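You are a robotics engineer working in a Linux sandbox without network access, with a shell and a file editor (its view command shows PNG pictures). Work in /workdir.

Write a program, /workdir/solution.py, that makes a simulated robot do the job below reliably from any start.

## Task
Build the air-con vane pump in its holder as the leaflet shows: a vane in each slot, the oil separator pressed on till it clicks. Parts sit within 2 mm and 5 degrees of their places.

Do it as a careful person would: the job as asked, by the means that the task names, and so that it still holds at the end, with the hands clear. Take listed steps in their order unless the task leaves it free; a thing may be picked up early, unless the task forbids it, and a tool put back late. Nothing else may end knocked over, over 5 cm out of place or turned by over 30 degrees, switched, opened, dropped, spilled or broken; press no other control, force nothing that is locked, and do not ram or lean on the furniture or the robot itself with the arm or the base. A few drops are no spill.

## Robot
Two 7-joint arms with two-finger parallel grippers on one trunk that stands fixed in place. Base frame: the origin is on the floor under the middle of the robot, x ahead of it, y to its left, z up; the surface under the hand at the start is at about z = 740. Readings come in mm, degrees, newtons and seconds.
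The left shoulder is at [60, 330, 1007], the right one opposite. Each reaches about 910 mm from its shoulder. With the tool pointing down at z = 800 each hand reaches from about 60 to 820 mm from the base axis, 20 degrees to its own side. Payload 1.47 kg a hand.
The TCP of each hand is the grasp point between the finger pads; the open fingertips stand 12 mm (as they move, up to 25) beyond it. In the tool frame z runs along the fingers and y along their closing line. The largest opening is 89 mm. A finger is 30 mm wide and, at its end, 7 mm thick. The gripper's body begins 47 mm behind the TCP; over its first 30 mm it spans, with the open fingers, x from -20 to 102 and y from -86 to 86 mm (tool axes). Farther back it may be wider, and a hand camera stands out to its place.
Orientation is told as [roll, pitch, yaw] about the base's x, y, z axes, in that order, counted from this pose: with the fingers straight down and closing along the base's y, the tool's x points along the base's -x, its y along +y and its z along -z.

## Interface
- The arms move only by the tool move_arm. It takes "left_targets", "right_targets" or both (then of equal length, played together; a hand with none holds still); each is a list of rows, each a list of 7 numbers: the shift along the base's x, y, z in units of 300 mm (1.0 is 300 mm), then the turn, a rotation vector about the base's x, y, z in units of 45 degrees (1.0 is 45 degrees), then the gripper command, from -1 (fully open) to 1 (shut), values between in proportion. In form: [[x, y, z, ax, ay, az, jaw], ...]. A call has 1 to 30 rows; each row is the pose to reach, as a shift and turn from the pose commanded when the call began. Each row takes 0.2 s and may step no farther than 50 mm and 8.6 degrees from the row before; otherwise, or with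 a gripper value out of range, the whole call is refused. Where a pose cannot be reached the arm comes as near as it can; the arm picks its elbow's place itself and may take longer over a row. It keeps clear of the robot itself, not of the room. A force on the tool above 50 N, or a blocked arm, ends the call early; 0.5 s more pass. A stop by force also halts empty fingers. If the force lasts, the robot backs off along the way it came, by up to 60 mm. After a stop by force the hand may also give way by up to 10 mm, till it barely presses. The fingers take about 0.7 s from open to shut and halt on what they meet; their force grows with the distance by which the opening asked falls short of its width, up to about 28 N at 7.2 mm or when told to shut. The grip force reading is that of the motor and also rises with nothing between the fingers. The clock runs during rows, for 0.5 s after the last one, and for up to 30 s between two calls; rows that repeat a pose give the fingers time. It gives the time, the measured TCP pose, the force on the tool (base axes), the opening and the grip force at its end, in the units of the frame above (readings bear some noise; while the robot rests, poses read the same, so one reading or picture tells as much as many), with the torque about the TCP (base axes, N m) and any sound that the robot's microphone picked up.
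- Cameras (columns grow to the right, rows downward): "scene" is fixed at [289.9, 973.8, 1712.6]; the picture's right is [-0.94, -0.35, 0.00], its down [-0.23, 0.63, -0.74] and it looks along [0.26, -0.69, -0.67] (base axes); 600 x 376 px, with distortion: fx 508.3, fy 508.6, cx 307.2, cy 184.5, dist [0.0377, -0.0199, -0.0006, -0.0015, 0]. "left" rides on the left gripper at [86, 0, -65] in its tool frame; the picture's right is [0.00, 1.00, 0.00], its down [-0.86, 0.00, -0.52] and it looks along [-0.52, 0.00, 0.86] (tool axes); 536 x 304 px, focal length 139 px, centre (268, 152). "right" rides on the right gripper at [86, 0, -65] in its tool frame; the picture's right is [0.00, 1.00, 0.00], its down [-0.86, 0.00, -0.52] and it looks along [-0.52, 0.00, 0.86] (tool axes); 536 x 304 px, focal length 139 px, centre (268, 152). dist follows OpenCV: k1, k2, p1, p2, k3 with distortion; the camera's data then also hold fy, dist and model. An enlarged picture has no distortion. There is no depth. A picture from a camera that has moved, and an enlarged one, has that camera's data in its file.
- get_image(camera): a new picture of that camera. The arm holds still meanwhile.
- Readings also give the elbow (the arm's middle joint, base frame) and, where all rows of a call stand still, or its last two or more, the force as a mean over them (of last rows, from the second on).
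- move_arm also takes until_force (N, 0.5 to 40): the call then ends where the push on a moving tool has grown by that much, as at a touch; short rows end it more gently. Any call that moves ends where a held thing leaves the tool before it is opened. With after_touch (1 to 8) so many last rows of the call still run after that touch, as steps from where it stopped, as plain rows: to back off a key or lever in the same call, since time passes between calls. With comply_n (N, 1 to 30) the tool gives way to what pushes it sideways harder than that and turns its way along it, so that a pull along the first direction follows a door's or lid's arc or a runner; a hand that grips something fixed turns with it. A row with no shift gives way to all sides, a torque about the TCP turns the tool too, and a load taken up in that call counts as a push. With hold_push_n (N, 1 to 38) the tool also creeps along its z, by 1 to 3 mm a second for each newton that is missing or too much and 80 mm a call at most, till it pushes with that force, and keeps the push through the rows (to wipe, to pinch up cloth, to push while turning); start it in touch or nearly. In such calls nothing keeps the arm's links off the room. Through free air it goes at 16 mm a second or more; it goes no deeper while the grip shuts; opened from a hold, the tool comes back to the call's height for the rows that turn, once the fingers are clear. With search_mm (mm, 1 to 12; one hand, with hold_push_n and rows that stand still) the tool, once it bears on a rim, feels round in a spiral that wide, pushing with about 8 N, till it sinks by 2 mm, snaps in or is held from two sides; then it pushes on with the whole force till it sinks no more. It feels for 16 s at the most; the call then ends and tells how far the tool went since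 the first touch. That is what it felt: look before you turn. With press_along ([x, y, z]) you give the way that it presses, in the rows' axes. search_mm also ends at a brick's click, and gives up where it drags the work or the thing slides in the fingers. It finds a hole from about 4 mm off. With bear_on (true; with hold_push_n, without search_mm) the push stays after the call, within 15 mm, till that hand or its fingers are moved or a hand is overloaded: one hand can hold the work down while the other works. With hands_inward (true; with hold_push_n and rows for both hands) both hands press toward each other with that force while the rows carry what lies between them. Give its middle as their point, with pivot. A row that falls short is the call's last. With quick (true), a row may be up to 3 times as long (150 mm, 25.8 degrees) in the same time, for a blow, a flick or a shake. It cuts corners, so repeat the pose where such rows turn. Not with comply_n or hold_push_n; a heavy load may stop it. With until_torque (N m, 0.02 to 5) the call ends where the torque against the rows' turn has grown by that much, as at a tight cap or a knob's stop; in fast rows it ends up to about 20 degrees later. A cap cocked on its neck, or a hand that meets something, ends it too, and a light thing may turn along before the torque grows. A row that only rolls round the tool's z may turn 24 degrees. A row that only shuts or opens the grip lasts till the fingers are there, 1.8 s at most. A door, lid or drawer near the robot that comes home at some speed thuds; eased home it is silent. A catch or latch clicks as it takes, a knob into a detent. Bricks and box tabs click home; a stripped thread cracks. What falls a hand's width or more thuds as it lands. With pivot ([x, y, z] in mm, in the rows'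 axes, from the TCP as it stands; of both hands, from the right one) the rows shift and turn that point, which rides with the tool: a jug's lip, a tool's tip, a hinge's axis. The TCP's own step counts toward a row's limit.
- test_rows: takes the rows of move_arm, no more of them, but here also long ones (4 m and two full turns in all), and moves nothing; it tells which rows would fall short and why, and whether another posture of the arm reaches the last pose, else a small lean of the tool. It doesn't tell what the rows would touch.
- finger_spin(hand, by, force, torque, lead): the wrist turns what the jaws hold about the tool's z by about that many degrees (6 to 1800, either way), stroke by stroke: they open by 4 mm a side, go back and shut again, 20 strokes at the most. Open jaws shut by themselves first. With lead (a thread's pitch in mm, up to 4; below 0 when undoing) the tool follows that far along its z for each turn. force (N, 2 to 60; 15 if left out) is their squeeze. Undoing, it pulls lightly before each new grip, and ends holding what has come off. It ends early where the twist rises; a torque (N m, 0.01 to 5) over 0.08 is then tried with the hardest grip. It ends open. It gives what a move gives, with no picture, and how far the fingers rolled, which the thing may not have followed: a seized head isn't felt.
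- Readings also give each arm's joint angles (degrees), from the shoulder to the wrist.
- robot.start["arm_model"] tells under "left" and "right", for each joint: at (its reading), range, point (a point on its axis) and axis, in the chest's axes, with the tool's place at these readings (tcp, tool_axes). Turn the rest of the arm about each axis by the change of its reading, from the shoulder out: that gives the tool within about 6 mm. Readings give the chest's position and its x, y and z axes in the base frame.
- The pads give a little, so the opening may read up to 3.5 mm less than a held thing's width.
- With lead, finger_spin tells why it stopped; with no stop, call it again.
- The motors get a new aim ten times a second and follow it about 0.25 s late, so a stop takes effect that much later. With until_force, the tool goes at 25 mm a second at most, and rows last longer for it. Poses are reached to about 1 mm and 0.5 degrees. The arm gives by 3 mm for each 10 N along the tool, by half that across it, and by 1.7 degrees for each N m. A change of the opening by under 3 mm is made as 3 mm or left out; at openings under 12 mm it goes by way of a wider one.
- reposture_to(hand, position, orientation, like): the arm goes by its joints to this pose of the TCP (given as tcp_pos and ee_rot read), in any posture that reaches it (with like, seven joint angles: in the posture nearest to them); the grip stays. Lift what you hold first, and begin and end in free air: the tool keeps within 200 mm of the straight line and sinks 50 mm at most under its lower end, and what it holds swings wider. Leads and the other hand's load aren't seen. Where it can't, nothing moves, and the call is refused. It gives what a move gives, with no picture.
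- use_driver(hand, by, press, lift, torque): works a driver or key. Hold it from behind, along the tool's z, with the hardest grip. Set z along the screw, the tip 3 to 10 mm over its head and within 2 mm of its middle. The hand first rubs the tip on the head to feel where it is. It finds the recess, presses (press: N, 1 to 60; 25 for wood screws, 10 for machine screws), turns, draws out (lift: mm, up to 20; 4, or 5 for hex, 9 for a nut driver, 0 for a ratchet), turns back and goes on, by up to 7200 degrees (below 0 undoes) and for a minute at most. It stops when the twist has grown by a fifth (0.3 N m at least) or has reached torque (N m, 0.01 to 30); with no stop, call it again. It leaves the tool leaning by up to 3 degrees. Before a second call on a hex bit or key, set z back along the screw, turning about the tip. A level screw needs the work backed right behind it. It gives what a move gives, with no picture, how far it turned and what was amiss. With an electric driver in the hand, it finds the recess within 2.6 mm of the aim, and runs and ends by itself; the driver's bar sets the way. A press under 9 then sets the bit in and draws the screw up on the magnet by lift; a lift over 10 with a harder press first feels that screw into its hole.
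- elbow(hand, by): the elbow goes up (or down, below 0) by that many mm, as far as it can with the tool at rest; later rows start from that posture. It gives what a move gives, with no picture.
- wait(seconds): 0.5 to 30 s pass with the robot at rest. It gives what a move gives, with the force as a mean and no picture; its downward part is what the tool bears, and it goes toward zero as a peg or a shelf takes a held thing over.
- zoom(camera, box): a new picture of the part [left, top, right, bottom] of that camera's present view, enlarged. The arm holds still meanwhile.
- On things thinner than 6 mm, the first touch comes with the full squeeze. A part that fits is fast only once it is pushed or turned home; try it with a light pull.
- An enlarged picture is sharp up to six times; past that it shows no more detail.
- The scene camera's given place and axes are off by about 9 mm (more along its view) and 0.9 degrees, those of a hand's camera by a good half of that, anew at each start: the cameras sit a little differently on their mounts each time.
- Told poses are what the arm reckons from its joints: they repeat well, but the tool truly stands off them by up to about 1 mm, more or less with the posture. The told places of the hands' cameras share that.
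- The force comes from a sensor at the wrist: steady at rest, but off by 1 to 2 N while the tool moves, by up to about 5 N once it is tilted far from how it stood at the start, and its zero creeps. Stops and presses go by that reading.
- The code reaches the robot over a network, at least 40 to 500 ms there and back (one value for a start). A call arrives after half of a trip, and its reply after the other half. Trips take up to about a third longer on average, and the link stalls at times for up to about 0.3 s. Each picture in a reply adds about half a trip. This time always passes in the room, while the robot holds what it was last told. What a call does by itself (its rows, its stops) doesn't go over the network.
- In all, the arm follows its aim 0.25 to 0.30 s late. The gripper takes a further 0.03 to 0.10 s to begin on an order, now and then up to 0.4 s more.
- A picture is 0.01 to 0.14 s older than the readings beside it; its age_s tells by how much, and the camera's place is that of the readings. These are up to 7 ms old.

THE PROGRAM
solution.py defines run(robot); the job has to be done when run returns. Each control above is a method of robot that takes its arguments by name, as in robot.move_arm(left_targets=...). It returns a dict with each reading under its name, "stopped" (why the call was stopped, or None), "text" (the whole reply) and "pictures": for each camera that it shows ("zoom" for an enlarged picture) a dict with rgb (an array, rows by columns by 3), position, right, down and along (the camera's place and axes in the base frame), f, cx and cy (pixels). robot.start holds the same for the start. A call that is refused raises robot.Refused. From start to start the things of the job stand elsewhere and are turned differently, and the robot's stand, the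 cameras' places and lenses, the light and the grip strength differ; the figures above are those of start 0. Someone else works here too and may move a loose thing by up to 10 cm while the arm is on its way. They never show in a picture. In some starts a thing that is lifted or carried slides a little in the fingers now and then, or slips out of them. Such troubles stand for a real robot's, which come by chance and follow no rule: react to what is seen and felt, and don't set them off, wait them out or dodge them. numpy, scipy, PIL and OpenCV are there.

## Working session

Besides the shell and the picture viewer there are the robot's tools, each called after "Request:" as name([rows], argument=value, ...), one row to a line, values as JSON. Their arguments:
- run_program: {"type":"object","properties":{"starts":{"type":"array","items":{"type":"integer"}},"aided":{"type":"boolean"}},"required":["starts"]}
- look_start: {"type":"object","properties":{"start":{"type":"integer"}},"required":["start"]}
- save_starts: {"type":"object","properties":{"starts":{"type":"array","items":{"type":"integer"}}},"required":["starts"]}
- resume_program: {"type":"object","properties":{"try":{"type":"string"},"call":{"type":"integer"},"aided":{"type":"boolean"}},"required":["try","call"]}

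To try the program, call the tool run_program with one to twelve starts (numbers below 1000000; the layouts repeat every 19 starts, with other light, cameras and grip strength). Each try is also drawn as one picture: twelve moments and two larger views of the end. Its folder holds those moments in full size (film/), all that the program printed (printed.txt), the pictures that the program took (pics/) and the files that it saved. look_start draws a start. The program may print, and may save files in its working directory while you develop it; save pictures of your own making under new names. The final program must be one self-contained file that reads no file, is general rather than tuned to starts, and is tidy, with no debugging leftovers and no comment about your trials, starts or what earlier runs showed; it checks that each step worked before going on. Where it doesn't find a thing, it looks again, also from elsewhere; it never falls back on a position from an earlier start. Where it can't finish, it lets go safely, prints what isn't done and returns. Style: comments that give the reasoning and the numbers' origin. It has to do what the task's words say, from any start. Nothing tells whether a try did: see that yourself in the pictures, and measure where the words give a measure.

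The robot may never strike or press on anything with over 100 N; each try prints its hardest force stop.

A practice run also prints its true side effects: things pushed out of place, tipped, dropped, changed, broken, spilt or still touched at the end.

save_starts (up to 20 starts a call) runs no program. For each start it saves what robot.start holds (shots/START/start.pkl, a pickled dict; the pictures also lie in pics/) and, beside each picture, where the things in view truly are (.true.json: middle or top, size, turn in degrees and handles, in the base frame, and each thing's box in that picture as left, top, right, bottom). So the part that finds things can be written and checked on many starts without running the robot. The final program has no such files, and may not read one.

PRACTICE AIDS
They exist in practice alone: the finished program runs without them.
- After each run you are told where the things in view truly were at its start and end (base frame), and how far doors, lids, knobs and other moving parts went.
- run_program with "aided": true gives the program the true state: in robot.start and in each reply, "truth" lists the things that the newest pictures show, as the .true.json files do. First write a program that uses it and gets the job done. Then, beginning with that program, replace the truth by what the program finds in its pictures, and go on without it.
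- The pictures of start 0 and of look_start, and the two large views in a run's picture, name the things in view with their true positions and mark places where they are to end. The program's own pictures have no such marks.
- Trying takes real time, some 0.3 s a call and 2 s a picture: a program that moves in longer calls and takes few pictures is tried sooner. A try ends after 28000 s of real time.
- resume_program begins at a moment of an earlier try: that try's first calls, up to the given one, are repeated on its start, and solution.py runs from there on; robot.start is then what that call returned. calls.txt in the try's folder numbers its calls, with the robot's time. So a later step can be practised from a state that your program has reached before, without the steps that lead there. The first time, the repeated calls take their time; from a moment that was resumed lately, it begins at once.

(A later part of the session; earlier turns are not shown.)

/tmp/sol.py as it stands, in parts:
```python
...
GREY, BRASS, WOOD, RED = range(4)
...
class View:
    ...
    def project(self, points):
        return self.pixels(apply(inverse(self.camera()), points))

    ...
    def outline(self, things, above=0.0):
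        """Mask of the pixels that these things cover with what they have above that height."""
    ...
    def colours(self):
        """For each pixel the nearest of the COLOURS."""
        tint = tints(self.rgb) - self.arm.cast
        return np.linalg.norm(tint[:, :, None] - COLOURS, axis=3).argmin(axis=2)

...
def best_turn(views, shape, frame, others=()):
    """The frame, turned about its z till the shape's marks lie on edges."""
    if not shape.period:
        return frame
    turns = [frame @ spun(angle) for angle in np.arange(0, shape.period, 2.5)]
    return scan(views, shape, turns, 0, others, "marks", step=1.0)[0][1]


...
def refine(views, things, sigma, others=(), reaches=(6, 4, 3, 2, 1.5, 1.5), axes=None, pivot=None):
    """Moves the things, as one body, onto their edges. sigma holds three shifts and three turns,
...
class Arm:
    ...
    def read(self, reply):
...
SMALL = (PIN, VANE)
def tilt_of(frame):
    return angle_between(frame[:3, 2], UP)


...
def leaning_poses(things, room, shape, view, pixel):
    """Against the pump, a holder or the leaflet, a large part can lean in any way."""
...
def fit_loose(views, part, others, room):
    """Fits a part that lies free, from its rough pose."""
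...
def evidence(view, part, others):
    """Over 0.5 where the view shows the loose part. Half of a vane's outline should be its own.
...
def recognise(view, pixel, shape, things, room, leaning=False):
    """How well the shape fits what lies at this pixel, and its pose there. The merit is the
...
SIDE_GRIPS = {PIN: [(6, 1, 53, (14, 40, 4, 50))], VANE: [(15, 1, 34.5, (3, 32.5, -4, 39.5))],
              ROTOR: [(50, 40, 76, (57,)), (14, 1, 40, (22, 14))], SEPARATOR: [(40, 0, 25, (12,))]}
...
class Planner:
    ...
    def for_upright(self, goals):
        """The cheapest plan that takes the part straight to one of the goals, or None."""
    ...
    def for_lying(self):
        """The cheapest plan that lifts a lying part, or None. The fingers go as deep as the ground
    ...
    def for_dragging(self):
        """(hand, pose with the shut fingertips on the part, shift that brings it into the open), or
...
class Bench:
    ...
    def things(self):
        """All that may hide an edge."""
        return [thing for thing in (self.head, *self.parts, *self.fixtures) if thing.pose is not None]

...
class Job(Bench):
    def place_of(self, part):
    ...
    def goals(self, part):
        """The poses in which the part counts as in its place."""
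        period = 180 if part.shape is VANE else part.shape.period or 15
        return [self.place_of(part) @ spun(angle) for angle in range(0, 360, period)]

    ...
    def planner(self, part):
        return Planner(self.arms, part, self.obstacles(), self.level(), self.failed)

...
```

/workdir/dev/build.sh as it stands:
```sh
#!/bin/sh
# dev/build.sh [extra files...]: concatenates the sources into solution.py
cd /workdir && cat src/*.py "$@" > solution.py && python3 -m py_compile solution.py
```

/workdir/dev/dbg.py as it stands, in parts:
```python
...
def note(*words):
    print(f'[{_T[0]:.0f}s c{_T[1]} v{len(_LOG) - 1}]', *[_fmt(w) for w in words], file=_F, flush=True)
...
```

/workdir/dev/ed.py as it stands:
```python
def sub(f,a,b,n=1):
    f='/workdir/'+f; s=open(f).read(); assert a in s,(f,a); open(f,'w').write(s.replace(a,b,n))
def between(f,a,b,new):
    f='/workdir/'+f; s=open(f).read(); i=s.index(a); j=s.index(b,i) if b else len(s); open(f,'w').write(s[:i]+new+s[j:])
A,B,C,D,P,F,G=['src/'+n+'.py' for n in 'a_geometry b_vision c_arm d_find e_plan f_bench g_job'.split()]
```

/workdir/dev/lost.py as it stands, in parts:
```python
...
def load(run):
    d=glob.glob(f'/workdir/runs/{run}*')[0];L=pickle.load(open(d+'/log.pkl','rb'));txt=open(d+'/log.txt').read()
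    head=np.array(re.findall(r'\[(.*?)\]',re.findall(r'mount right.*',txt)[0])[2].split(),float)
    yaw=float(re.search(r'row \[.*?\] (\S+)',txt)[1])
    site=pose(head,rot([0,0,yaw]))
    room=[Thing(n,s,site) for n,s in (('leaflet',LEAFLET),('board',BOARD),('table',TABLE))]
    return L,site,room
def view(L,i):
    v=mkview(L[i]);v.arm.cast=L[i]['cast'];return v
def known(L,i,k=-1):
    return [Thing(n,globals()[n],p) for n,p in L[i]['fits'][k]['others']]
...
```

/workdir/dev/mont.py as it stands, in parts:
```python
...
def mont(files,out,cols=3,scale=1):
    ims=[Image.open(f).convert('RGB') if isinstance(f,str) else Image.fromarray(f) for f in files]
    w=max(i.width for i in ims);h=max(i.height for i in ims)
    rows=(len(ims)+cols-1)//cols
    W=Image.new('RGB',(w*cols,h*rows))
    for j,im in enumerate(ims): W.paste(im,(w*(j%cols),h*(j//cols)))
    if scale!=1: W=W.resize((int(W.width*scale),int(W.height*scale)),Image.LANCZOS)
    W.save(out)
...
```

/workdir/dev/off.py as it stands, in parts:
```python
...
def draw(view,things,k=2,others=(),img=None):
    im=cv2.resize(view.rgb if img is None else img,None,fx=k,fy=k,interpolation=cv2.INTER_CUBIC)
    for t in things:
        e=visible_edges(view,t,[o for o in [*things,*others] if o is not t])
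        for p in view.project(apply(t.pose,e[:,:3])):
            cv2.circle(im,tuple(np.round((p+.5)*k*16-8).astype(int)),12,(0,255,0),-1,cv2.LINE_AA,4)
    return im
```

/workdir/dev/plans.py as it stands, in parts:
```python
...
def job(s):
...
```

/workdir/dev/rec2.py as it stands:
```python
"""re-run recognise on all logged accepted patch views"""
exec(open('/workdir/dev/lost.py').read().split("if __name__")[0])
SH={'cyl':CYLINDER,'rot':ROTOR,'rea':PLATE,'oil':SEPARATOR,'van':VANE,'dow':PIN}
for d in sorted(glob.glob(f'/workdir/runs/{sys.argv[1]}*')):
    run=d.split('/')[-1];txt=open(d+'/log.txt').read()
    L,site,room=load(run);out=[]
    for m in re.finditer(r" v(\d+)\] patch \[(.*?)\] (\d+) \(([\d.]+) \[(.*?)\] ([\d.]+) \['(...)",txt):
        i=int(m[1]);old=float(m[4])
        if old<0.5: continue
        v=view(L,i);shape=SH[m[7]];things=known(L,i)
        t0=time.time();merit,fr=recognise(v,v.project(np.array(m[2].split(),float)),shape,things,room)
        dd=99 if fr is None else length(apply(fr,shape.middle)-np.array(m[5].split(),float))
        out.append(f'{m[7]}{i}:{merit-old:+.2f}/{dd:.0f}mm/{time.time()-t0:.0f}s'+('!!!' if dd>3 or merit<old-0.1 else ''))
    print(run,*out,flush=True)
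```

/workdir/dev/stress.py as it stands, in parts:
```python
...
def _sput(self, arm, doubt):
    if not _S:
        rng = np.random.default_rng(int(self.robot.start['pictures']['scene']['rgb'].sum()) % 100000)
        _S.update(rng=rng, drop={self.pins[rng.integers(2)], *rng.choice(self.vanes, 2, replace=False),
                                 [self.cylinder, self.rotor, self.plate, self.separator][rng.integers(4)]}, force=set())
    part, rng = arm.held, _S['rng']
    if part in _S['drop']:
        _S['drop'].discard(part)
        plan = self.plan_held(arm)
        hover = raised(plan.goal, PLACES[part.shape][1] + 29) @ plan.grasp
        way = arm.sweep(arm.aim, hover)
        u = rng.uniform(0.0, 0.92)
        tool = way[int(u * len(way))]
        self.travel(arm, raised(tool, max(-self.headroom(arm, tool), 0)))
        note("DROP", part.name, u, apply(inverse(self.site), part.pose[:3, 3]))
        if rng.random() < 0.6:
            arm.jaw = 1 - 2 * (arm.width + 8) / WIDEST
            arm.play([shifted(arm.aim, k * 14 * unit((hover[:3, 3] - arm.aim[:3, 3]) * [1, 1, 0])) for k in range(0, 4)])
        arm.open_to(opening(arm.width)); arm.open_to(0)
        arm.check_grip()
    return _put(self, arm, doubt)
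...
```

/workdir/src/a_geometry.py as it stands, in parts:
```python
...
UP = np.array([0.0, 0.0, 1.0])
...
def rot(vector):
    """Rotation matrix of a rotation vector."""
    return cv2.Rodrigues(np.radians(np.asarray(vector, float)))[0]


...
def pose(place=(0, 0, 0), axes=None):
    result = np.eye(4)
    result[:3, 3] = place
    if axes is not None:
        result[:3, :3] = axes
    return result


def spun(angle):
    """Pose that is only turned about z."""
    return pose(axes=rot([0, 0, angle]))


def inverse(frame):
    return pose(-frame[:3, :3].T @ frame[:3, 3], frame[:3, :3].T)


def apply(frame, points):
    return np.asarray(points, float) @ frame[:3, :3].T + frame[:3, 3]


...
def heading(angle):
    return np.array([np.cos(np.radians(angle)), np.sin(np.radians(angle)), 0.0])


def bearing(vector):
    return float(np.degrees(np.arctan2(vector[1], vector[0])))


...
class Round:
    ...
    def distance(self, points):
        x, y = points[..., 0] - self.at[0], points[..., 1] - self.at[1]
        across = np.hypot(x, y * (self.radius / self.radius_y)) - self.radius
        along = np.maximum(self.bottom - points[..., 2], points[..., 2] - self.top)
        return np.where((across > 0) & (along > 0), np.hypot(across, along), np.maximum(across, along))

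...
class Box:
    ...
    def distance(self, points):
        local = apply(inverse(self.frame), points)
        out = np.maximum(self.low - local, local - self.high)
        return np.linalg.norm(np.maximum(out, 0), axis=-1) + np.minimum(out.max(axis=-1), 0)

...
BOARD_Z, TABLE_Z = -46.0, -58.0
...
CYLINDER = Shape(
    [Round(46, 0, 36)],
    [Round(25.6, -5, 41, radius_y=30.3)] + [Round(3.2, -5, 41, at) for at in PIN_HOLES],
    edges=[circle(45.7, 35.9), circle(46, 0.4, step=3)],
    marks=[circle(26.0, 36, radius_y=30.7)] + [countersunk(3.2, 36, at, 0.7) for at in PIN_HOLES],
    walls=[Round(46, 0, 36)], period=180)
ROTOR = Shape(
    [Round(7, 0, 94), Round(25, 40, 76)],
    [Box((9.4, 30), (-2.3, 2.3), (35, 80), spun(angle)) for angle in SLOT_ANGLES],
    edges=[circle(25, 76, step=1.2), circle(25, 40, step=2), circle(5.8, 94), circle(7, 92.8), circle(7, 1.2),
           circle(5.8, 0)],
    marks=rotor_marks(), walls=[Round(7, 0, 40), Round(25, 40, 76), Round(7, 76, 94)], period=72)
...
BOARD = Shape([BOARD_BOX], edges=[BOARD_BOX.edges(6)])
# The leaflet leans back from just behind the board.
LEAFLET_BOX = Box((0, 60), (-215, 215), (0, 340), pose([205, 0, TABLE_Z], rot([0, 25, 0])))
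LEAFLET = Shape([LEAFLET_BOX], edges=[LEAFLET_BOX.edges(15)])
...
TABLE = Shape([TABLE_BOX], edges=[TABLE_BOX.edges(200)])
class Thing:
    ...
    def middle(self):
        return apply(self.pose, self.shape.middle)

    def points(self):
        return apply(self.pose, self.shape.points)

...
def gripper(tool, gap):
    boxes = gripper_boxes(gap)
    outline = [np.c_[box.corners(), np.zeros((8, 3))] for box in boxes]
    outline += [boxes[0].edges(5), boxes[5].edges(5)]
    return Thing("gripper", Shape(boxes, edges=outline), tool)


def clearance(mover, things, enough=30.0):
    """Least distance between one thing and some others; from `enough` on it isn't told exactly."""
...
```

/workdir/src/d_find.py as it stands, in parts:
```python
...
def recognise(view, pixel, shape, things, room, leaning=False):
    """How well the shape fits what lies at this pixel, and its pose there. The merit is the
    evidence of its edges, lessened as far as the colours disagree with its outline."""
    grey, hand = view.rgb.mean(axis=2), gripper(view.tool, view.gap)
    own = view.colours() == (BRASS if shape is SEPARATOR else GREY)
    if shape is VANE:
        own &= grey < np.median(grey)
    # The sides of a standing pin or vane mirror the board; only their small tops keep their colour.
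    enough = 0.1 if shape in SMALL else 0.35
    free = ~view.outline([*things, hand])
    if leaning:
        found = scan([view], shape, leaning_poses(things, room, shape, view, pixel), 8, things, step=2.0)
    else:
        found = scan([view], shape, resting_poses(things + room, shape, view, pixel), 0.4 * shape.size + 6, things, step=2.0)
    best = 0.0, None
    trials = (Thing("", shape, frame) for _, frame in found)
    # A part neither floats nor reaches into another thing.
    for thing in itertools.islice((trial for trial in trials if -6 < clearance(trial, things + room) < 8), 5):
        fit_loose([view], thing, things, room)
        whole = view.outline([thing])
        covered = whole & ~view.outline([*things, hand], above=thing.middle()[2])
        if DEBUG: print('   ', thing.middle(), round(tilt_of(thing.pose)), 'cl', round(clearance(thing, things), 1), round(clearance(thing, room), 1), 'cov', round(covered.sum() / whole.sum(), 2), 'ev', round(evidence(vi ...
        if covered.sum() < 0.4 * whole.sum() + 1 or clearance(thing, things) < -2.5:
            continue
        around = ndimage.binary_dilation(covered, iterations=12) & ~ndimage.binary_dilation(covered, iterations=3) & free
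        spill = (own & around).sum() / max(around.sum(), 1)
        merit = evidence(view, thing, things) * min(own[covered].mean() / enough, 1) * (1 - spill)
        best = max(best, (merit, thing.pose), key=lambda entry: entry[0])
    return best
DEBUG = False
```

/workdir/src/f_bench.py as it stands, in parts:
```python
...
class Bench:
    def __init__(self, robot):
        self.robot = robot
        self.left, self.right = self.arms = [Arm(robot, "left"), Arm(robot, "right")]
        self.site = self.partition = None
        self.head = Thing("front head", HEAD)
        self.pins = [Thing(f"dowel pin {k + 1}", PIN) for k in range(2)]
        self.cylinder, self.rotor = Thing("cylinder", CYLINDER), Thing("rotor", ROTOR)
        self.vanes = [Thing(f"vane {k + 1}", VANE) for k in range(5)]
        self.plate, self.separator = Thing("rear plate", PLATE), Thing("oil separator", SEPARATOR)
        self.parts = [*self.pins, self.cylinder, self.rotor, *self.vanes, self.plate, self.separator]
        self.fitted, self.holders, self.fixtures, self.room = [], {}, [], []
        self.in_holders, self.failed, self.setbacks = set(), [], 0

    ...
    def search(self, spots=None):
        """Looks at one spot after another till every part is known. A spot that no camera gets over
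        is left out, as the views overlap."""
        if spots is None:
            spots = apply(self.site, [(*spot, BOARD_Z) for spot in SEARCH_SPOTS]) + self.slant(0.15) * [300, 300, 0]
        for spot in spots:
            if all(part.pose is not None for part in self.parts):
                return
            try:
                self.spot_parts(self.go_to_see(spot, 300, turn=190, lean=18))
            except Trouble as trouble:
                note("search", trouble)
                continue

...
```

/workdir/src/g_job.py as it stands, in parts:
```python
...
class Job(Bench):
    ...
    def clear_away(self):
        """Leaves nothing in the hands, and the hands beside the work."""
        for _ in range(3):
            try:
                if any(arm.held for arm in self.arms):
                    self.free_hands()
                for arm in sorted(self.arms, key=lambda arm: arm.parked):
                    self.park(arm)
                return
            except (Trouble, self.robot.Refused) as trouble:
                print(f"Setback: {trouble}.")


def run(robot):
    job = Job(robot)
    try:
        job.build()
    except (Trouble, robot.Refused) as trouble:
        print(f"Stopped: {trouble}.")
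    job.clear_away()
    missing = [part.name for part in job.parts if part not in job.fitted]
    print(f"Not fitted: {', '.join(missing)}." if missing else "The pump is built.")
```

```bash
cd /workdir; cat /tmp/bash_jobs.1000/7f2540523479/stdout /tmp/bash_jobs.1000/7f2540523479/stderr; grep -n "LEAFLET_BOX =" src/a_geometry.py
```

```text
dict_keys(['name', 'centre', 'size', 'yaw', 'tilt', 'foot_top_z', 'box'])
dict_keys(['name', 'centre', 'size', 'yaw', 'tilt', 'foot_top_z', 'box'])
0 l0b49 l0b44 l0b49 l0b43 l0e16b54 l0e24b58 l0e16b60 l8e16b45 r8e24b42 r16b45 r16b40 43s
0 l0b49 l0b44 l0b49 l0b43 l0e16b54 l0e24b58 l0e16b60 l8e16b45 r8e24b42 r16b45 r16b40 47s
1 l8b41 l0b48 l0b54 l32b32 l0e16b61 l8e24b55 l16e24b54 l24e24b32 r16e24b47 r32b28 r24b37 39s
1 l8b41 l0b48 l0b54 l32b32 l0e16b61 l8e24b55 l16e24b54 l24e24b32 r16e24b47 r32b28 r24b37 41s
2 l0b44 l0b40 l0b30 l8b45 l0e16b49 l0e24b52 l0e16b54 l0e16b51 r0e24b40 r0b30 r0b48 49s
2 l0b44 l0b40 l0b30 l8b45 l0e16b49 l0e24b52 l0e16b54 l0e16b51 r0e24b40 r0b30 r0b48 50s
3 l0b49 l0b45 l0b43 l16b37 l0e16b59 l0e24b62 r8e16b43 r0e16b45 r0e24b43 l0b54 r8b34 65s
3 l0b49 l0b45 l0b43 l16b37 l0e16b59 l0e24b62 r8e16b43 r0e16b45 r0e24b43 l0b54 r8b34 66s
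4 l8b41 l0b48 l0b41 l0b46 l0e16b61 l8e24b55 l16e24b54 l24e24b32 r16e24b47 r24b33 r24b40 39s
4 l8b41 l0b48 l0b41 l0b46 l0e16b61 l8e24b55 l16e24b54 l24e24b32 r16e24b47 r24b33 r24b40 38s
5 l8b39 l0b47 l0b59 r0b55 r0e16b47 r0e24b45 r0e16b44 r0e16b43 r0e24b43 r0b35 r0b37 48s
5 l8b39 l0b47 l0b59 r0b55 r0e16b47 r0e24b45 r0e16b44 r0e16b43 r0e24b43 r0b35 r0b37 49s
6 l0b44 l0b40 l0b31 l0b56 l0e16b49 l0e24b52 l0e16b54 l0e16b51 r0e24b40 r0b50 l0b57 51s
6 l0b44 l0b40 l0b31 l0b56 l0e16b49 l0e24b52 l0e16b54 l0e16b51 r0e24b40 r0b50 l0b57 52s
7 r0b57 r0b51 l0b36 r0b53 r0e16b40 r0e24b39 r0e16b39 r0e16b38 r0e24b38 r0b39 r0b57 49s
7 r0b57 r0b51 l0b36 r0b53 r0e16b40 r0e24b39 r0e16b39 r0e16b38 r0e24b38 r0b39 r0b57 47s
8 r0b63 r0b57 l0b44 r0b53 r0e16b45 r0e24b44 r0e16b43 r0e16b43 r0e24b42 r0b60 r0b52 33s
8 r0b63 r0b57 l0b44 r0b53 r0e16b45 r0e24b44 r0e16b43 r0e16b43 r0e24b42 r0b60 r0b52 34s
9 l8b42 l0b48 l0b47 l24b38 l0e16b57 l0e24b61 l0e16b64 l8e16b50 l24e24b32 r32b28 l0b42 27s
9 l8b42 l0b48 l0b47 l24b38 l0e16b57 l0e24b61 l0e16b64 l8e16b50 l24e24b32 r32b28 l0b42 26s
10 l0b49 l0b45 l0b35 r8b51 l0e16b59 l0e24b62 r8e16b43 r0e16b45 r0e24b43 r16b43 r8b52 29s
10 l0b49 l0b45 l0b35 r8b51 l0e16b59 l0e24b62 r8e16b43 r0e16b45 r0e24b43 r16b43 r8b52 29s
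11 l0b49 l0b45 l0b34 l16b38 l0e16b59 l0e24b62 r8e16b43 r0e16b45 r0e24b43 r8b41 l0b42 34s
11 l0b49 l0b45 l0b34 l16b38 l0e16b59 l0e24b62 r8e16b43 r0e16b45 r0e24b43 r8b41 l0b42 35s
12 l0b45 l0b41 r0b38 l8b50 r0e16b44 r0e24b42 r0e16b41 r0e16b40 r0e24b39 l0b49 l0b49 44s
12 l0b45 l0b41 r0b38 l8b50 r0e16b44 r0e24b42 r0e16b41 r0e16b40 r0e24b39 l0b49 l0b49 45s
13 l0b44 l0b40 l0b27 l0b56 l0e16b49 l0e24b52 l0e16b54 l0e16b51 r0e24b40 r0b47 r0b27 34s
13 l0b44 l0b40 l0b27 l0b56 l0e16b49 l0e24b52 l0e16b54 l0e16b51 r0e24b40 r0b47 r0b27 34s
14 l0b47 l0b42 l0b50 l16b41 r0e16b42 r0e24b41 r0e16b40 r0e16b39 r0e24b38 r0b28 l0b43 33s
14 l0b47 l0b42 l0b50 l16b41 r0e16b42 r0e24b41 r0e16b40 r0e16b39 r0e24b38 r0b28 l0b43 33s
15 l8b39 l0b47 l0b32 r16b39 r0e16b47 r0e24b45 r0e16b44 r0e16b43 r0e24b43 r0b58 r0b30 33s
15 l8b39 l0b47 l0b32 r16b39 r0e16b47 r0e24b45 r0e16b44 r0e16b43 r0e24b43 r0b58 r0b30 34s
16 l0b44 l0b40 l0b35 l0b51 l0e16b49 l0e24b52 l0e16b54 l0e16b51 r0e24b40 r0b30 r0b54 39s
16 l0b44 l0b40 l0b35 l0b51 l0e16b49 l0e24b52 l0e16b54 l0e16b51 r0e24b40 r0b30 r0b54 39s
17 l0b44 l0b40 l0b36 l0b56 l0e16b49 l0e24b52 l0e16b54 l0e16b51 r0e24b40 r0b46 l0b30 40s
17 l0b44 l0b40 l0b36 l0b56 l0e16b49 l0e24b52 l0e16b54 l0e16b51 r0e24b40 r0b46 l0b30 41s
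18 r0b57 r0b51 l0b52 l0b61 r0e16b40 r0e24b39 r0e16b39 r0e16b38 r0e24b38 r0b58 r0b40 34s
18 r0b57 r0b51 l0b52 l0b61 r0e16b40 r0e24b39 r0e16b39 r0e16b38 r0e24b38 r0b58 r0b40 33s
274:LEAFLET_BOX = Box((0, 60), (-215, 215), (0, 340), pose([205, 0, TABLE_Z], rot([0, 25, 0])))
```

```bash
cd /workdir && cat > dev/t127.py <<'EOF'
exec(open('/workdir/dev/lost.py').read().split("if __name__")[0])
exec(open('/workdir/dev/plans.py').read().split("if __name__")[0].split("\n",1)[1])
DEBUG=True
def rec(run,i,shape,p):
    L,site,room=load(run);v=view(L,i);things=[t for t in known(L,i,0) if not(t.shape is shape and t.shape not in SMALL)]
    m,f=recognise(v,v.project(np.array(p,float)),shape,things,room,True)
    print(run,i,m,None if f is None else (apply(f,shape.middle),tilt_of(f)));return f
def setup(s,name,frame):
    j=job(s%19);part=j.vanes[name] if isinstance(name,int) else getattr(j,name)
    for p in j.parts:
        if p is part: break
        p.pose=j.place_of(p);j.fitted.append(p)
    part.pose=frame;return j,part
def show(j,part):
    pl=j.planner(part);t0=time.time()
    if tilt_of(part.pose)<(35 if part.shape in SIDE_GRIPS else 70): a=pl.for_upright(j.goals(part)) or pl.for_upright([part.pose])
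    else: a=pl.for_lying()
    print('  plan',a and (a.arm.side,round(180-tilt_of(part.pose@a.grasp)),a.grasp[:3,3],a.width),round(time.time()-t0))
    if a is None:
        d=pl.for_dragging();print('  drag',d and (d[0].side,180-tilt_of(d[1]),d[2]),round(time.time()-t0))
if __name__=='__main__':
    show(*setup(122,4,pose([648,-120,752])@spun(147)))
    show(*setup(142,'cylinder',rec('029_start142',59,CYLINDER,(697.58,214.58,780))))
    show(*setup(125,'rotor',pose([654.9,51.8,798])))
    for i,p in ((73,(764,158.5,780)),(76,(760.4,151.7,780)),(82,(762.5,142.6,780))):
        f=rec('029_start97',i,ROTOR,p)
    show(*setup(97,'rotor',f))
EOF
python3 dev/t127.py; grep -n "DROP\|TROUBLE" runs/029_start122/log.txt | cut -c1-120 | tail -14
```

```text
  plan None 3
  drag ('right', 14.0, array([ -9.72, -55.15,   0.  ])) 11
    [701.79 210.58 796.45] 30 cl -5.3 6.4 cov 0.81 ev 0.6
    [700.49 210.07 796.56] 41 cl 0.0 1.3 cov 0.81 ev 0.85
    [700.46 210.06 796.55] 41 cl -0.0 1.2 cov 0.81 ev 0.85
    [700.53 210.86 798.28] 33 cl -3.2 6.8 cov 1.0 ev 0.62
    [703.13 215.93 802.42] 18 cl -4.0 19.9 cov 1.0 ev 0.54
029_start142 59 0.8522546291351318 (array([700.46, 210.06, 796.55]), 41.304044355076655)
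  plan ('left', 41, array([-28.05,  20.37,  38.14]), np.float64(23.051724642344116)) 0
  plan ('left', 0, array([  0.  ,   0.  , 104.16]), 14) 3
    [773.69 147.93 789.95] 133 cl 30.0 -0.1 cov 1.0 ev 0.42
    [774.88 147.43 783.26] 30 cl 30.0 -0.4 cov 1.0 ev 0.36
    [781.94 187.73 776.93] 75 cl 30.0 0.0 cov 1.0 ev 0.33
    [772.91 171.36 798.86] 165 cl 30.0 -0.0 cov 1.0 ev 0.32
    [776.42 146.29 779.28] 44 cl 30.0 0.3 cov 1.0 ev 0.34
029_start97 73 0.3719091147638059 (array([773.69, 147.93, 789.95]), 133.30866200707953)
    [778.57 144.41 778.29] 90 cl 30.0 -0.5 cov 1.0 ev 0.37
    [754.86 200.39 780.31] 61 cl 20.5 -0.0 cov 1.0 ev 0.6
    [761.28 162.68 790.17] 135 cl 30.0 0.0 cov 1.0 ev 0.36
    [778.07 145.99 776.97] 90 cl 30.0 0.0 cov 1.0 ev 0.36
    [775.49 147.61 777.96] 74 cl 30.0 0.0 cov 1.0 ev 0.35
029_start97 76 0.3197094317164789 (array([778.57, 144.41, 778.29]), 89.99999999999987)
    [792.46 131.75 774.83] 62 cl 30.0 -11.9 cov 1.0 ev 0.48
    [781.16 156.75 792.57] 108 cl 30.0 1.2 cov 1.0 ev 0.52
    [771.84 181.19 790.15] 135 cl 30.0 -0.0 cov 1.0 ev 0.35
    [786.2  156.11 793.3 ] 59 cl 30.0 0.6 cov 1.0 ev 0.44
    [773.09 176.74 807.48] 106 cl 30.0 12.2 cov 1.0 ev 0.42
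029_start97 82 0.34098870921853286 (array([781.16, 156.75, 792.57]), 108.233661714263)
  plan ('left', 16, array([-8.43,  8.83, 50.74]), 50) 0
183:[885s c525 v86] TROUBLE the vane 4 has slipped out of the fingers
205:[990s c587 v95] DROP vane 5 0.69 [  2.   -60.83  68.  ]
207:[994s c590 v95] TROUBLE the vane 5 has slipped out of the fingers
211:[1014s c603 v99] TROUBLE no hand can take the vane 5 as it lies
213:[1023s c607 v100] TROUBLE no hand can take the vane 5 as it lies
215:[1031s c611 v101] TROUBLE no hand can take the vane 5 as it lies
217:[1038s c615 v102] TROUBLE no hand can take the vane 5 as it lies
219:[1045s c619 v103] TROUBLE no hand can take the vane 5 as it lies
221:[1054s c623 v104] TROUBLE no hand can take the vane 5 as it lies
223:[1064s c627 v105] TROUBLE no hand can take the vane 5 as it lies
225:[1071s c631 v106] TROUBLE no hand can take the vane 5 as it lies
227:[1078s c635 v107] TROUBLE no hand can take the vane 5 as it lies
229:[1086s c639 v108] TROUBLE no hand can take the vane 5 as it lies
231:[1094s c643 v109] TROUBLE no hand can take the vane 5 as it lies
```

```bash
cd /workdir && cat > dev/t128.py <<'EOF'
exec(open('/workdir/dev/t127.py').read().split("if __name__")[0])
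L,site,room=load('029_start97');things=[t for t in known(L,73,0) if t.shape is not ROTOR]
vs=[view(L,i) for i in (73,76,82)]
best=[]
for tilt in (105,115,125,135):
  for az in range(-60,0,10):
    ax=rot(tilt*heading(az+90));t=Thing('',ROTOR,pose(np.array([782,139,778])-ax@ROTOR.middle,ax))
    t.pose=best_turn(vs,ROTOR,t.pose);t.pose,sh=refine(vs,[t],[3,3,3,5,5,5],things,reaches=(20,14,10,7,5,3,2));best.append((sh,t))
sh,t=max(best,key=lambda b:b[0]);print(sh,t.middle(),tilt_of(t.pose),bearing(t.pose[:3,2]),clearance(t,room[:1]),clearance(t,room[1:]),[evidence(v,t,things) for v in vs],[(v.colours()==GREY)[v.outline([t])].mean() for v in vs])
print('site x of max',apply(inverse(site),t.points())[:,0].max())
mont([draw(v,[t],1) for v in vs],'/workdir/dev/a.png',3,1)
show(*setup(97,'rotor',t.pose))
for i in (72,75,81):
    v=view(L,i);m,f=recognise(v,v.project(np.array([764,158.5,780])),ROTOR,things,room,True);print(i,m,apply(f,ROTOR.middle),tilt_of(f))
EOF
python3 dev/t128.py
```

```text
Traceback (most recent call last):
  File "/workdir/dev/t128.py", line 1, in <module>
    exec(open('/workdir/dev/t127.py').read().split("if __name__")[0])
    ~~~~^^^^^^^^^^^^^^^^^^^^^^^^^^^^^^^^^^^^^^^^^^^^^^^^^^^^^^^^^^^^^
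  File "<string>", line 1
    exec(open('/workdir/dev/lost.py').read().split("
                                                   ^
SyntaxError: unterminated string literal (detected at line 1)
```

View /workdir/dev/a.png

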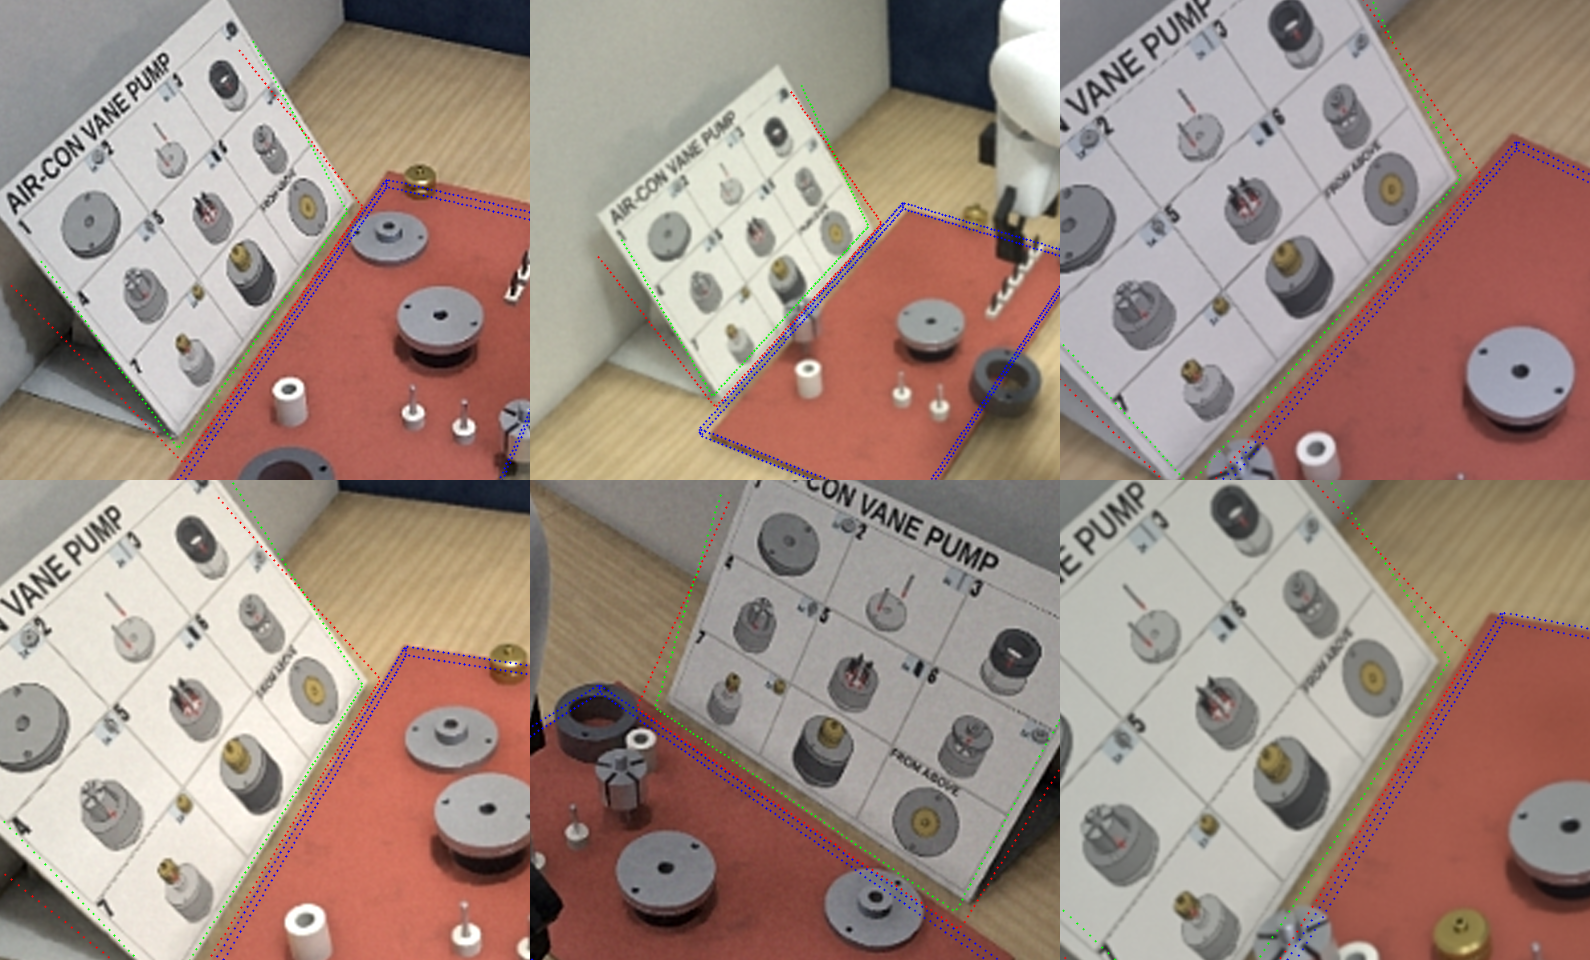

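```bash
cd /workdir && sed -i '1s/.*/exec(open("\/workdir\/dev\/t127.py").read().rsplit("if __name__",1)[0])/' dev/t128.py && python3 dev/t128.py
```

```text
0.6690893173217773 [782.13 140.08 777.03] 110.97381569742087 -47.29224349532678 -4.774125806082196 -0.037104252720012276 [np.float64(0.8359303176403046), np.float64(0.8088147342205048), np.float64(0.7377552688121796)] [np.float64(0.573701560818084), np.float64(0.7824027473503464), np.float64(0.8956828802039083)]
site x of max 223.04107848186948
  plan ('left', 33, array([-18.3 ,   7.44,  50.78]), 50) 1
    [780.52 140.8  783.42] 111 cl 30.0 -0.6 cov 1.0 ev 0.79
    [792.45 128.63 775.28] 53 cl 30.0 -16.7 cov 1.0 ev 0.63
    [782.96 134.66 780.24] 79 cl 30.0 -0.3 cov 1.0 ev 0.64
    [786.92 134.65 794.03] 150 cl 30.0 -1.2 cov 1.0 ev 0.61
    [781.52 130.55 789.45] 151 cl 30.0 -0.2 cov 1.0 ev 0.57
72 0.510308144522495 [780.52 140.8  783.42] 111.49675308938262
    [776.79 145.74 789.29] 152 cl 30.0 -0.0 cov 1.0 ev 0.7
    [770.93 154.04 801.85] 104 cl 30.0 15.3 cov 1.0 ev 0.7
    [786.36 133.16 788.39] 90 cl 30.0 1.9 cov 1.0 ev 0.57
    [771.93 151.37 790.06] 133 cl 30.0 0.0 cov 1.0 ev 0.64
    [776.55 146.26 788.03] 115 cl 30.0 4.7 cov 1.0 ev 0.83
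75 0.547482340439441 [776.55 146.26 788.03] 114.74200339609185
    [777.23 152.02 787.88] 113 cl 30.0 4.3 cov 1.0 ev 0.85
    [780.6  144.76 781.5 ] 108 cl 30.0 -1.8 cov 1.0 ev 0.87
    [775.21 173.46 795.21] 28 cl 30.0 0.3 cov 1.0 ev 0.63
    [784.89 167.76 799.18] 62 cl 30.0 -0.4 cov 1.0 ev 0.64
    [783.86 147.2  788.19] 63 cl 30.0 1.0 cov 1.0 ev 0.68
81 0.579652304358117 [780.6  144.76 781.5 ] 107.71016282292618
```

```bash
cd /workdir && grep -n "room" src/f_bench.py src/g_job.py src/d_find.py | cut -c1-170
```

```text
src/f_bench.py:27:        self.fitted, self.holders, self.fixtures, self.room = [], {}, [], []
src/f_bench.py:35:        return self.things() + self.room
src/f_bench.py:44:    def headroom(self, arm, tool):
src/f_bench.py:53:            return raised(tool, max(-self.headroom(arm, tool), 0))
src/f_bench.py:75:        self.room = [Thing(name, shape, self.site) for name, shape in
src/f_bench.py:92:        """Makes room for this arm."""
src/f_bench.py:112:            if self.headroom(arm, tool) >= 0 and clearance(gripper(tool, WIDEST), self.room) > 20:
src/f_bench.py:217:            return *recognise(view, view.project(point), part.shape, others, self.room, leaning), part
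src/f_bench.py:233:        untried = self.room[-1].distance(ground - 5 * UP) < 0
src/f_bench.py:237:            known = wide.outline([*self.things(), self.room[0], gripper(wide.tool, wide.gap)])
src/f_bench.py:298:            fit_loose(views, part, others, self.room)
src/f_bench.py:347:            if self.headroom(arm, tool) >= 0 and all(clearance(gripper(step, WIDEST), [hand, self.room[0]], 50) > 45
src/g_job.py:113:            # The picture gives place and heading; the height is felt, as a thin part leaves no room for error.
src/d_find.py:91:        room = clearance(thing, things)
src/d_find.py:92:        if room < 0.5:
src/d_find.py:94:        thing.pose = shifted(thing.pose, (room + 0.5) * ray)
src/d_find.py:98:def leaning_poses(things, room, shape, view, pixel):
src/d_find.py:101:    point = first_hits(things + room, eye, unit(view.on_level(pixel, 0) - eye))
src/d_find.py:105:            frames.append(landed(shape, pose(point - axes @ shape.middle, axes), eye, things + room))
src/d_find.py:106:    return [landed(shape, frame, eye, things + room) for _, frame in scan([view], shape, frames, shape.size, things, step=3.0)[:20]]
src/d_find.py:123:def fit_loose(views, part, others, room):
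src/d_find.py:139:    afloat = (points[:, 2] - first_hits(others + room, points + 2 * UP, -UP)[:, 2]).min()
src/d_find.py:181:def recognise(view, pixel, shape, things, room, leaning=False):
src/d_find.py:192:        found = scan([view], shape, leaning_poses(things, room, shape, view, pixel), 8, things, step=2.0)
src/d_find.py:194:        found = scan([view], shape, resting_poses(things + room, shape, view, pixel), 0.4 * shape.size + 6, things, step=2.0)
src/d_find.py:198:    for thing in itertools.islice((trial for trial in trials if -6 < clearance(trial, things + room) < 8), 5):
src/d_find.py:199:        fit_loose([view], thing, things, room)
src/d_find.py:202:        if DEBUG: print('   ', thing.middle(), round(tilt_of(thing.pose)), 'cl', round(clearance(thing, things), 1), round(clearance(thing, room), 1), '
```

```bash
cd /workdir && cat > /tmp/e3.py <<'EOF'
exec(open('/workdir/dev/ed.py').read())
sub(A,"pose([205, 0, TABLE_Z], rot([0, 25, 0]))","pose([206, 0, TABLE_Z], rot([0, 25, 0]))")
sub(A,"# The leaflet leans back from just behind the board.","# The leaflet leans back from just behind the board; its place is sure only to about 7 mm.")
s=open('/workdir/'+D).read()
s=s.replace("def leaning_poses(things, room, shape","def leaning_poses(things, ground, shape").replace("def fit_loose(views, part, others, room)","def fit_loose(views, part, others, ground)")
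s=s.replace("others + room","others + ground").replace("things + room","things + ground").replace("leaning_poses(things, room,","leaning_poses(things, ground,").replace("fit_loose([view], thing, things, room)","fit_loose([view], thing, things, ground)")
s=s.replace("def recognise(view, pixel, shape, things, room, leaning=False):","def recognise(view, pixel, shape, things, room, leaning=False):")
s=s.replace("    grey, hand = view.rgb.mean(axis=2), gripper(view.tool, view.gap)\n","    leaflet, *ground = room\n    grey, hand = view.rgb.mean(axis=2), gripper(view.tool, view.gap)\n")
s=s.replace("free = ~view.outline([*things, hand])","free = ~view.outline([*things, hand, leaflet])")
s=s.replace("or clearance(thing, things) < -2.5:","or clearance(thing, things) < -2.5 or clearance(thing, [leaflet]) < -10:")
open('/workdir/'+D,'w').write(s)
sub(F,"self.site = self.partition = None","self.site = self.partition = self.leaflet = self.board = self.table = None")
sub(F,'''        self.room = [Thing(name, shape, self.site) for name, shape in
                     (("leaflet", LEAFLET), ("board", BOARD), ("table", TABLE))]
''','''        self.leaflet, self.board, self.table = self.room = [
            Thing(name, shape, self.site) for name, shape in (("leaflet", LEAFLET), ("board", BOARD), ("table", TABLE))]
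''')
sub(F,"untried = self.room[-1].distance(ground - 5 * UP) < 0","untried = (self.table.distance(ground - 5 * UP) < 0) & ~ndimage.binary_dilation(wide.outline([self.leaflet]), iterations=8)")
sub(F,"[*self.things(), self.room[0], gripper(wide.tool, wide.gap)]","[*self.things(), gripper(wide.tool, wide.gap)]")
sub(F,"fit_loose(views, part, others, self.room)","fit_loose(views, part, others, [self.board, self.table])")
sub(F,"[hand, self.room[0]]","[hand, self.leaflet]")
EOF
python3 /tmp/e3.py; python3 dev/t128.py | grep -v "^    "; (python3 dev/rec2.py 029 > /tmp/r29.txt 2>&1 &); python3 dev/rec2.py 027; sleep 20; cat /tmp/r29.txt
```

```text
0.6690893173217773 [782.13 140.08 777.03] 110.97381569742087 -47.29224349532678 -3.8678180190455294 -0.037104252720012276 [np.float64(0.8359303176403046), np.float64(0.8088147342205048), np.float64(0.7377552688121796)] [np.float64(0.573701560818084), np.float64(0.7824027473503464), np.float64(0.8956828802039083)]
site x of max 223.04107848186948
  plan ('left', 33, array([-18.3 ,   7.44,  50.78]), 50) 1
72 0.8198111951351166 [782.15 140.12 777.74] 110.87128857639149
75 0.8256428837776184 [776.55 146.26 788.03] 114.74200339609185
81 0.9043247699737549 [782.84 138.01 774.73] 110.36999790674162
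027_start119 rea25:+0.00/0mm/3s rot26:+0.00/0mm/8s oil27:+0.00/0mm/2s cyl29:+0.00/0mm/5s dow39:-0.07/29mm/2s!!! dow43:-0.60/99mm/2s!!! dow48:+0.00/0mm/1s rot67:+0.00/0mm/6s van79:-0.46/33mm/2s!!! van83:-0.67/27mm/3s!!! van109:+0.00/0mm/2s rea127:-0.00/0mm/2s oil137:+0.01/0mm/2s
027_start120 rea25:-0.00/0mm/1s oil26:+0.00/0mm/1s cyl28:+0.01/0mm/2s rot29:+0.00/0mm/6s dow38:-0.92/99mm/2s!!! dow43:+0.00/0mm/1s dow48:+0.01/0mm/1s dow53:-0.00/0mm/2s van73:-0.13/2mm/3s!!! van92:-0.01/0mm/2s rea111:-0.00/0mm/1s
027_start121 rea25:-0.00/0mm/1s rot26:-0.00/0mm/6s oil27:+0.00/0mm/2s cyl29:+0.00/0mm/2s dow41:+0.00/0mm/1s van69:+0.00/0mm/2s van83:-0.00/0mm/2s van92:-0.00/0mm/2s oil109:-0.00/0mm/2s
027_start122 rea25:-0.00/0mm/1s rot26:-0.00/0mm/6s oil27:+0.00/0mm/2s cyl30:+0.00/0mm/4s dow40:-0.84/99mm/2s!!! van74:+0.00/0mm/2s van81:-0.61/12mm/3s!!! van85:-0.39/37mm/3s!!! van88:-0.69/134mm/2s!!! van94:+0.00/0mm/2s van99:+0.00/0mm/2s van104:-0.00/0mm/2s van111:+0.00/0mm/2s van116:-0.00/0mm/2s oil133:+0.00/0mm/2s
027_start123 rea25:-0.00/0mm/1s oil26:-0.00/0mm/2s cyl29:-0.00/0mm/2s rot30:+0.00/0mm/6s dow35:+0.00/0mm/1s
027_start124 rea25:+0.00/0mm/1s rot26:+0.00/0mm/6s oil27:+0.00/0mm/2s cyl29:+0.00/0mm/2s dow33:-1.01/99mm/2s!!! cyl50:-0.91/99mm/2s!!! van70:-0.58/24mm/2s!!! van80:-0.61/29mm/3s!!! van89:-0.00/0mm/2s van94:+0.00/0mm/2s
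027_start97 cyl25:-0.00/0mm/5s rea26:+0.00/0mm/3s oil27:-0.00/0mm/2s rot28:+0.01/0mm/5s dow35:+0.01/0mm/1s dow39:-0.00/0mm/1s cyl59:+0.00/0mm/4s van82:-0.51/11mm/2s!!! van86:-0.58/24mm/3s!!! van91:-0.86/99mm/2s!!! van98:-0.19/20mm/3s!!! van103:-0.55/20mm/2s!!! van107:-0.17/19mm/3s!!!
027_start98 rea25:-0.00/0mm/2s rot26:-0.00/0mm/4s oil27:+0.00/0mm/1s cyl30:-0.00/0mm/2s dow37:+0.03/23mm/1s!!! dow43:+0.00/22mm/1s!!! dow50:+0.01/0mm/1s dow53:-0.63/99mm/2s!!! dow57:-0.00/0mm/2s cyl77:-0.00/0mm/2s cyl85:-0.00/0mm/2s van113:+0.00/0mm/3s van118:+0.00/0mm/3s van131:+0.00/0mm/2s
029_start122 rea25:-0.00/0mm/1s rot26:+0.01/0mm/8s oil27:-0.00/0mm/2s cyl30:-0.00/0mm/2s dow41:-0.01/0mm/2s dow45:-0.01/31mm/2s!!! dow51:-0.00/0mm/2s van89:-0.00/0mm/2s van98:+0.00/0mm/2s
029_start123 rea25:-0.00/0mm/1s oil26:+0.00/0mm/2s cyl29:-0.00/0mm/2s rot30:+0.01/0mm/6s dow36:-0.95/99mm/2s!!! dow39:+0.00/0mm/1s van70:-0.73/53mm/4s!!!
029_start125 rea25:-0.00/0mm/2s oil26:-0.00/0mm/2s rot28:+0.00/0mm/6s cyl29:+0.00/0mm/2s dow39:+0.00/0mm/1s
029_start126 rea25:-0.00/0mm/3s cyl26:-0.00/0mm/4s oil27:+0.00/0mm/2s rot29:+0.01/0mm/6s dow33:+0.01/0mm/1s van84:+0.00/0mm/2s van106:+0.00/0mm/2s rea124:+0.00/0mm/2s
029_start127 rea25:+0.00/0mm/2s rot26:+0.00/0mm/5s cyl28:+0.00/0mm/4s oil30:-0.01/0mm/2s dow41:-0.00/0mm/1s van73:+0.00/0mm/2s van84:-0.00/0mm/2s rea103:-0.00/0mm/1s
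029_start128 rea25:+0.00/0mm/2s rot26:-0.00/0mm/5s oil27:+0.00/0mm/2s cyl29:+0.00/0mm/2s dow39:-0.00/0mm/1s van64:-0.75/58mm/3s!!! van88:-0.70/53mm/3s!!! oil105:-0.00/0mm/2s
029_start142 rea25:-0.00/0mm/1s oil26:+0.00/0mm/2s cyl28:-0.00/0mm/2s rot29:+0.00/0mm/6s dow34:+0.00/0mm/1s rea59:-0.16/6mm/2s!!!
029_start97 cyl25:-0.00/0mm/6s rea26:+0.00/0mm/3s oil27:+0.00/0mm/2s rot28:+0.00/0mm/5s dow36:-0.00/0mm/1s dow51:-0.00/0mm/1s
```

```bash
cd /workdir && for a in "029_start122 45" "029_start123 36" "029_start123 70" "029_start128 64" "029_start128 88" "027_start124 50" "027_start124 33" "027_start120 38" "027_start122 40" "027_start119 39" "027_start119 43" "027_start98 53" "027_start120 73"; do set -- $a; echo $1 $(grep " v$2\] patch" runs/$1/log.txt | cut -c1-130); done
cat > dev/t129.py <<'EOF'
exec(open("/workdir/dev/t127.py").read().rsplit("if __name__",1)[0])
DEBUG=False
L,site,room=load('027_start124');print(re.findall(r' v50\] patch.*',open('/workdir/runs/027_start124/log.txt').read()))
rec('027_start124',50,CYLINDER,site[:3,3]+4*UP)
rec('029_start125',56,ROTOR,(647,40,838))
EOF
python3 dev/t129.py
```

```text
029_start122 [346s c203 v45] patch [566.82 -44.03 780. ] 1 (0.62 [570.58 -41.33 754.88] 90.00 ['dowel pin 2'])
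029_start123 [218s c129 v36] patch [714.52 140.64 802.08] 16 (0.95 [727.41 177.81 779.08] 0.00 ['dowel pin 1'])
029_start123 [631s c408 v70] patch [714. 140.08 838.23] 16 (0.84 [671.79 119.12 837.61] 90.00 ['vane 2'])
029_start128 [657s c373 v64] patch [615.48 -9.2 837.81] 16 (0.93 [598.86 -47.53 835.55] 90.00 ['vane 1'])
029_start128 [1027s c565 v88] patch [615.65 -9.34 837.93] 16 (0.83 [605.36 -43.87 851.32] 0.00 ['vane 5'])
027_start124 [451s c286 v50] patch [593.7 107.71 780. ] 1 (0.91 [596.92 110.45 792.57] 33.68 ['cylinder'])
027_start124 [199s c114 v33] patch [665.44 40.42 802.06] 16 (1.01 [671.43 70.43 825.06] 0.00 ['dowel pin 1'])
027_start120 [326s c181 v38] patch [614.81 90.49 801.84] 16 (0.92 [539.99 118.55 754.91] 90.00 ['dowel pin 2'])
027_start122 [300s c183 v40] patch [664.07 -59.74 801.63] 16 (0.84 [598.33 -31.73 779.02] 0.00 ['dowel pin 2'])
027_start119 [318s c184 v39] patch [665.67 -8.83 801.87] 16 (0.63 [630.91 1.61 800.73] 90.00 ['dowel pin 2'])
027_start119 [367s c200 v43] patch [665.67 -8.83 801.87] 16 (0.60 [681.97 -34.33 824.88] 0.00 ['dowel pin 2'])
027_start98 [349s c176 v53] patch [664.78 39.95 801.42] 16 (0.63 [660.04 94.85 754.27] 90.00 ['dowel pin 1'])
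027_start120 [702s c398 v73] patch [615.63 90.71 837.66] 16 (0.89 [614.29 79.06 851.43] 0.00 ['vane 1'])
[" v50] patch [593.7  107.71 780.  ] 1 (0.91 [596.92 110.45 792.57] 33.68 ['cylinder'])"]
027_start124 50 0.9088048040866852 (array([596.92, 110.46, 792.64]), 33.72002529101415)
029_start125 56 0.6978915274143219 (array([654.9 ,  51.8 , 844.99]), 0.0)
```

```bash
cd /workdir && cat > /tmp/e4.py <<'EOF'
exec(open('/workdir/dev/ed.py').read())
s=open('/workdir/'+D).read()
import re
s=re.sub(r"        if DEBUG:.*\n","",s).replace("DEBUG = False\n","")
open('/workdir/'+D,'w').write(s)
sub(G,'''            except Trouble as trouble:
                note("TROUBLE", trouble)''','''            except (Trouble, self.robot.Refused) as trouble:
                note("TROUBLE", trouble)''')
sub(G,'''    except (Trouble, robot.Refused) as trouble:
        print(f"Stopped: {trouble}.")''','''    except Exception as trouble:
        # Whatever ends the work, the hands still have to let go and withdraw.
        note(__import__("traceback").format_exc())
        print(f"Stopped: {trouble}.")''')
sub('dev/stress.py','''drop={self.pins[rng.integers(2)], *rng.choice(self.vanes, 2, replace=False),
                                 [self.cylinder, self.rotor, self.plate, self.separator][rng.integers(4)]}''','''drop={self.vanes[rng.integers(5)], *rng.choice([self.cylinder, self.rotor, self.plate, self.separator], 3, replace=False)}''')
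EOF
python3 /tmp/e4.py; dev/build.sh dev/dbg.py dev/stress.py && echo ok
```

```text
ok
```

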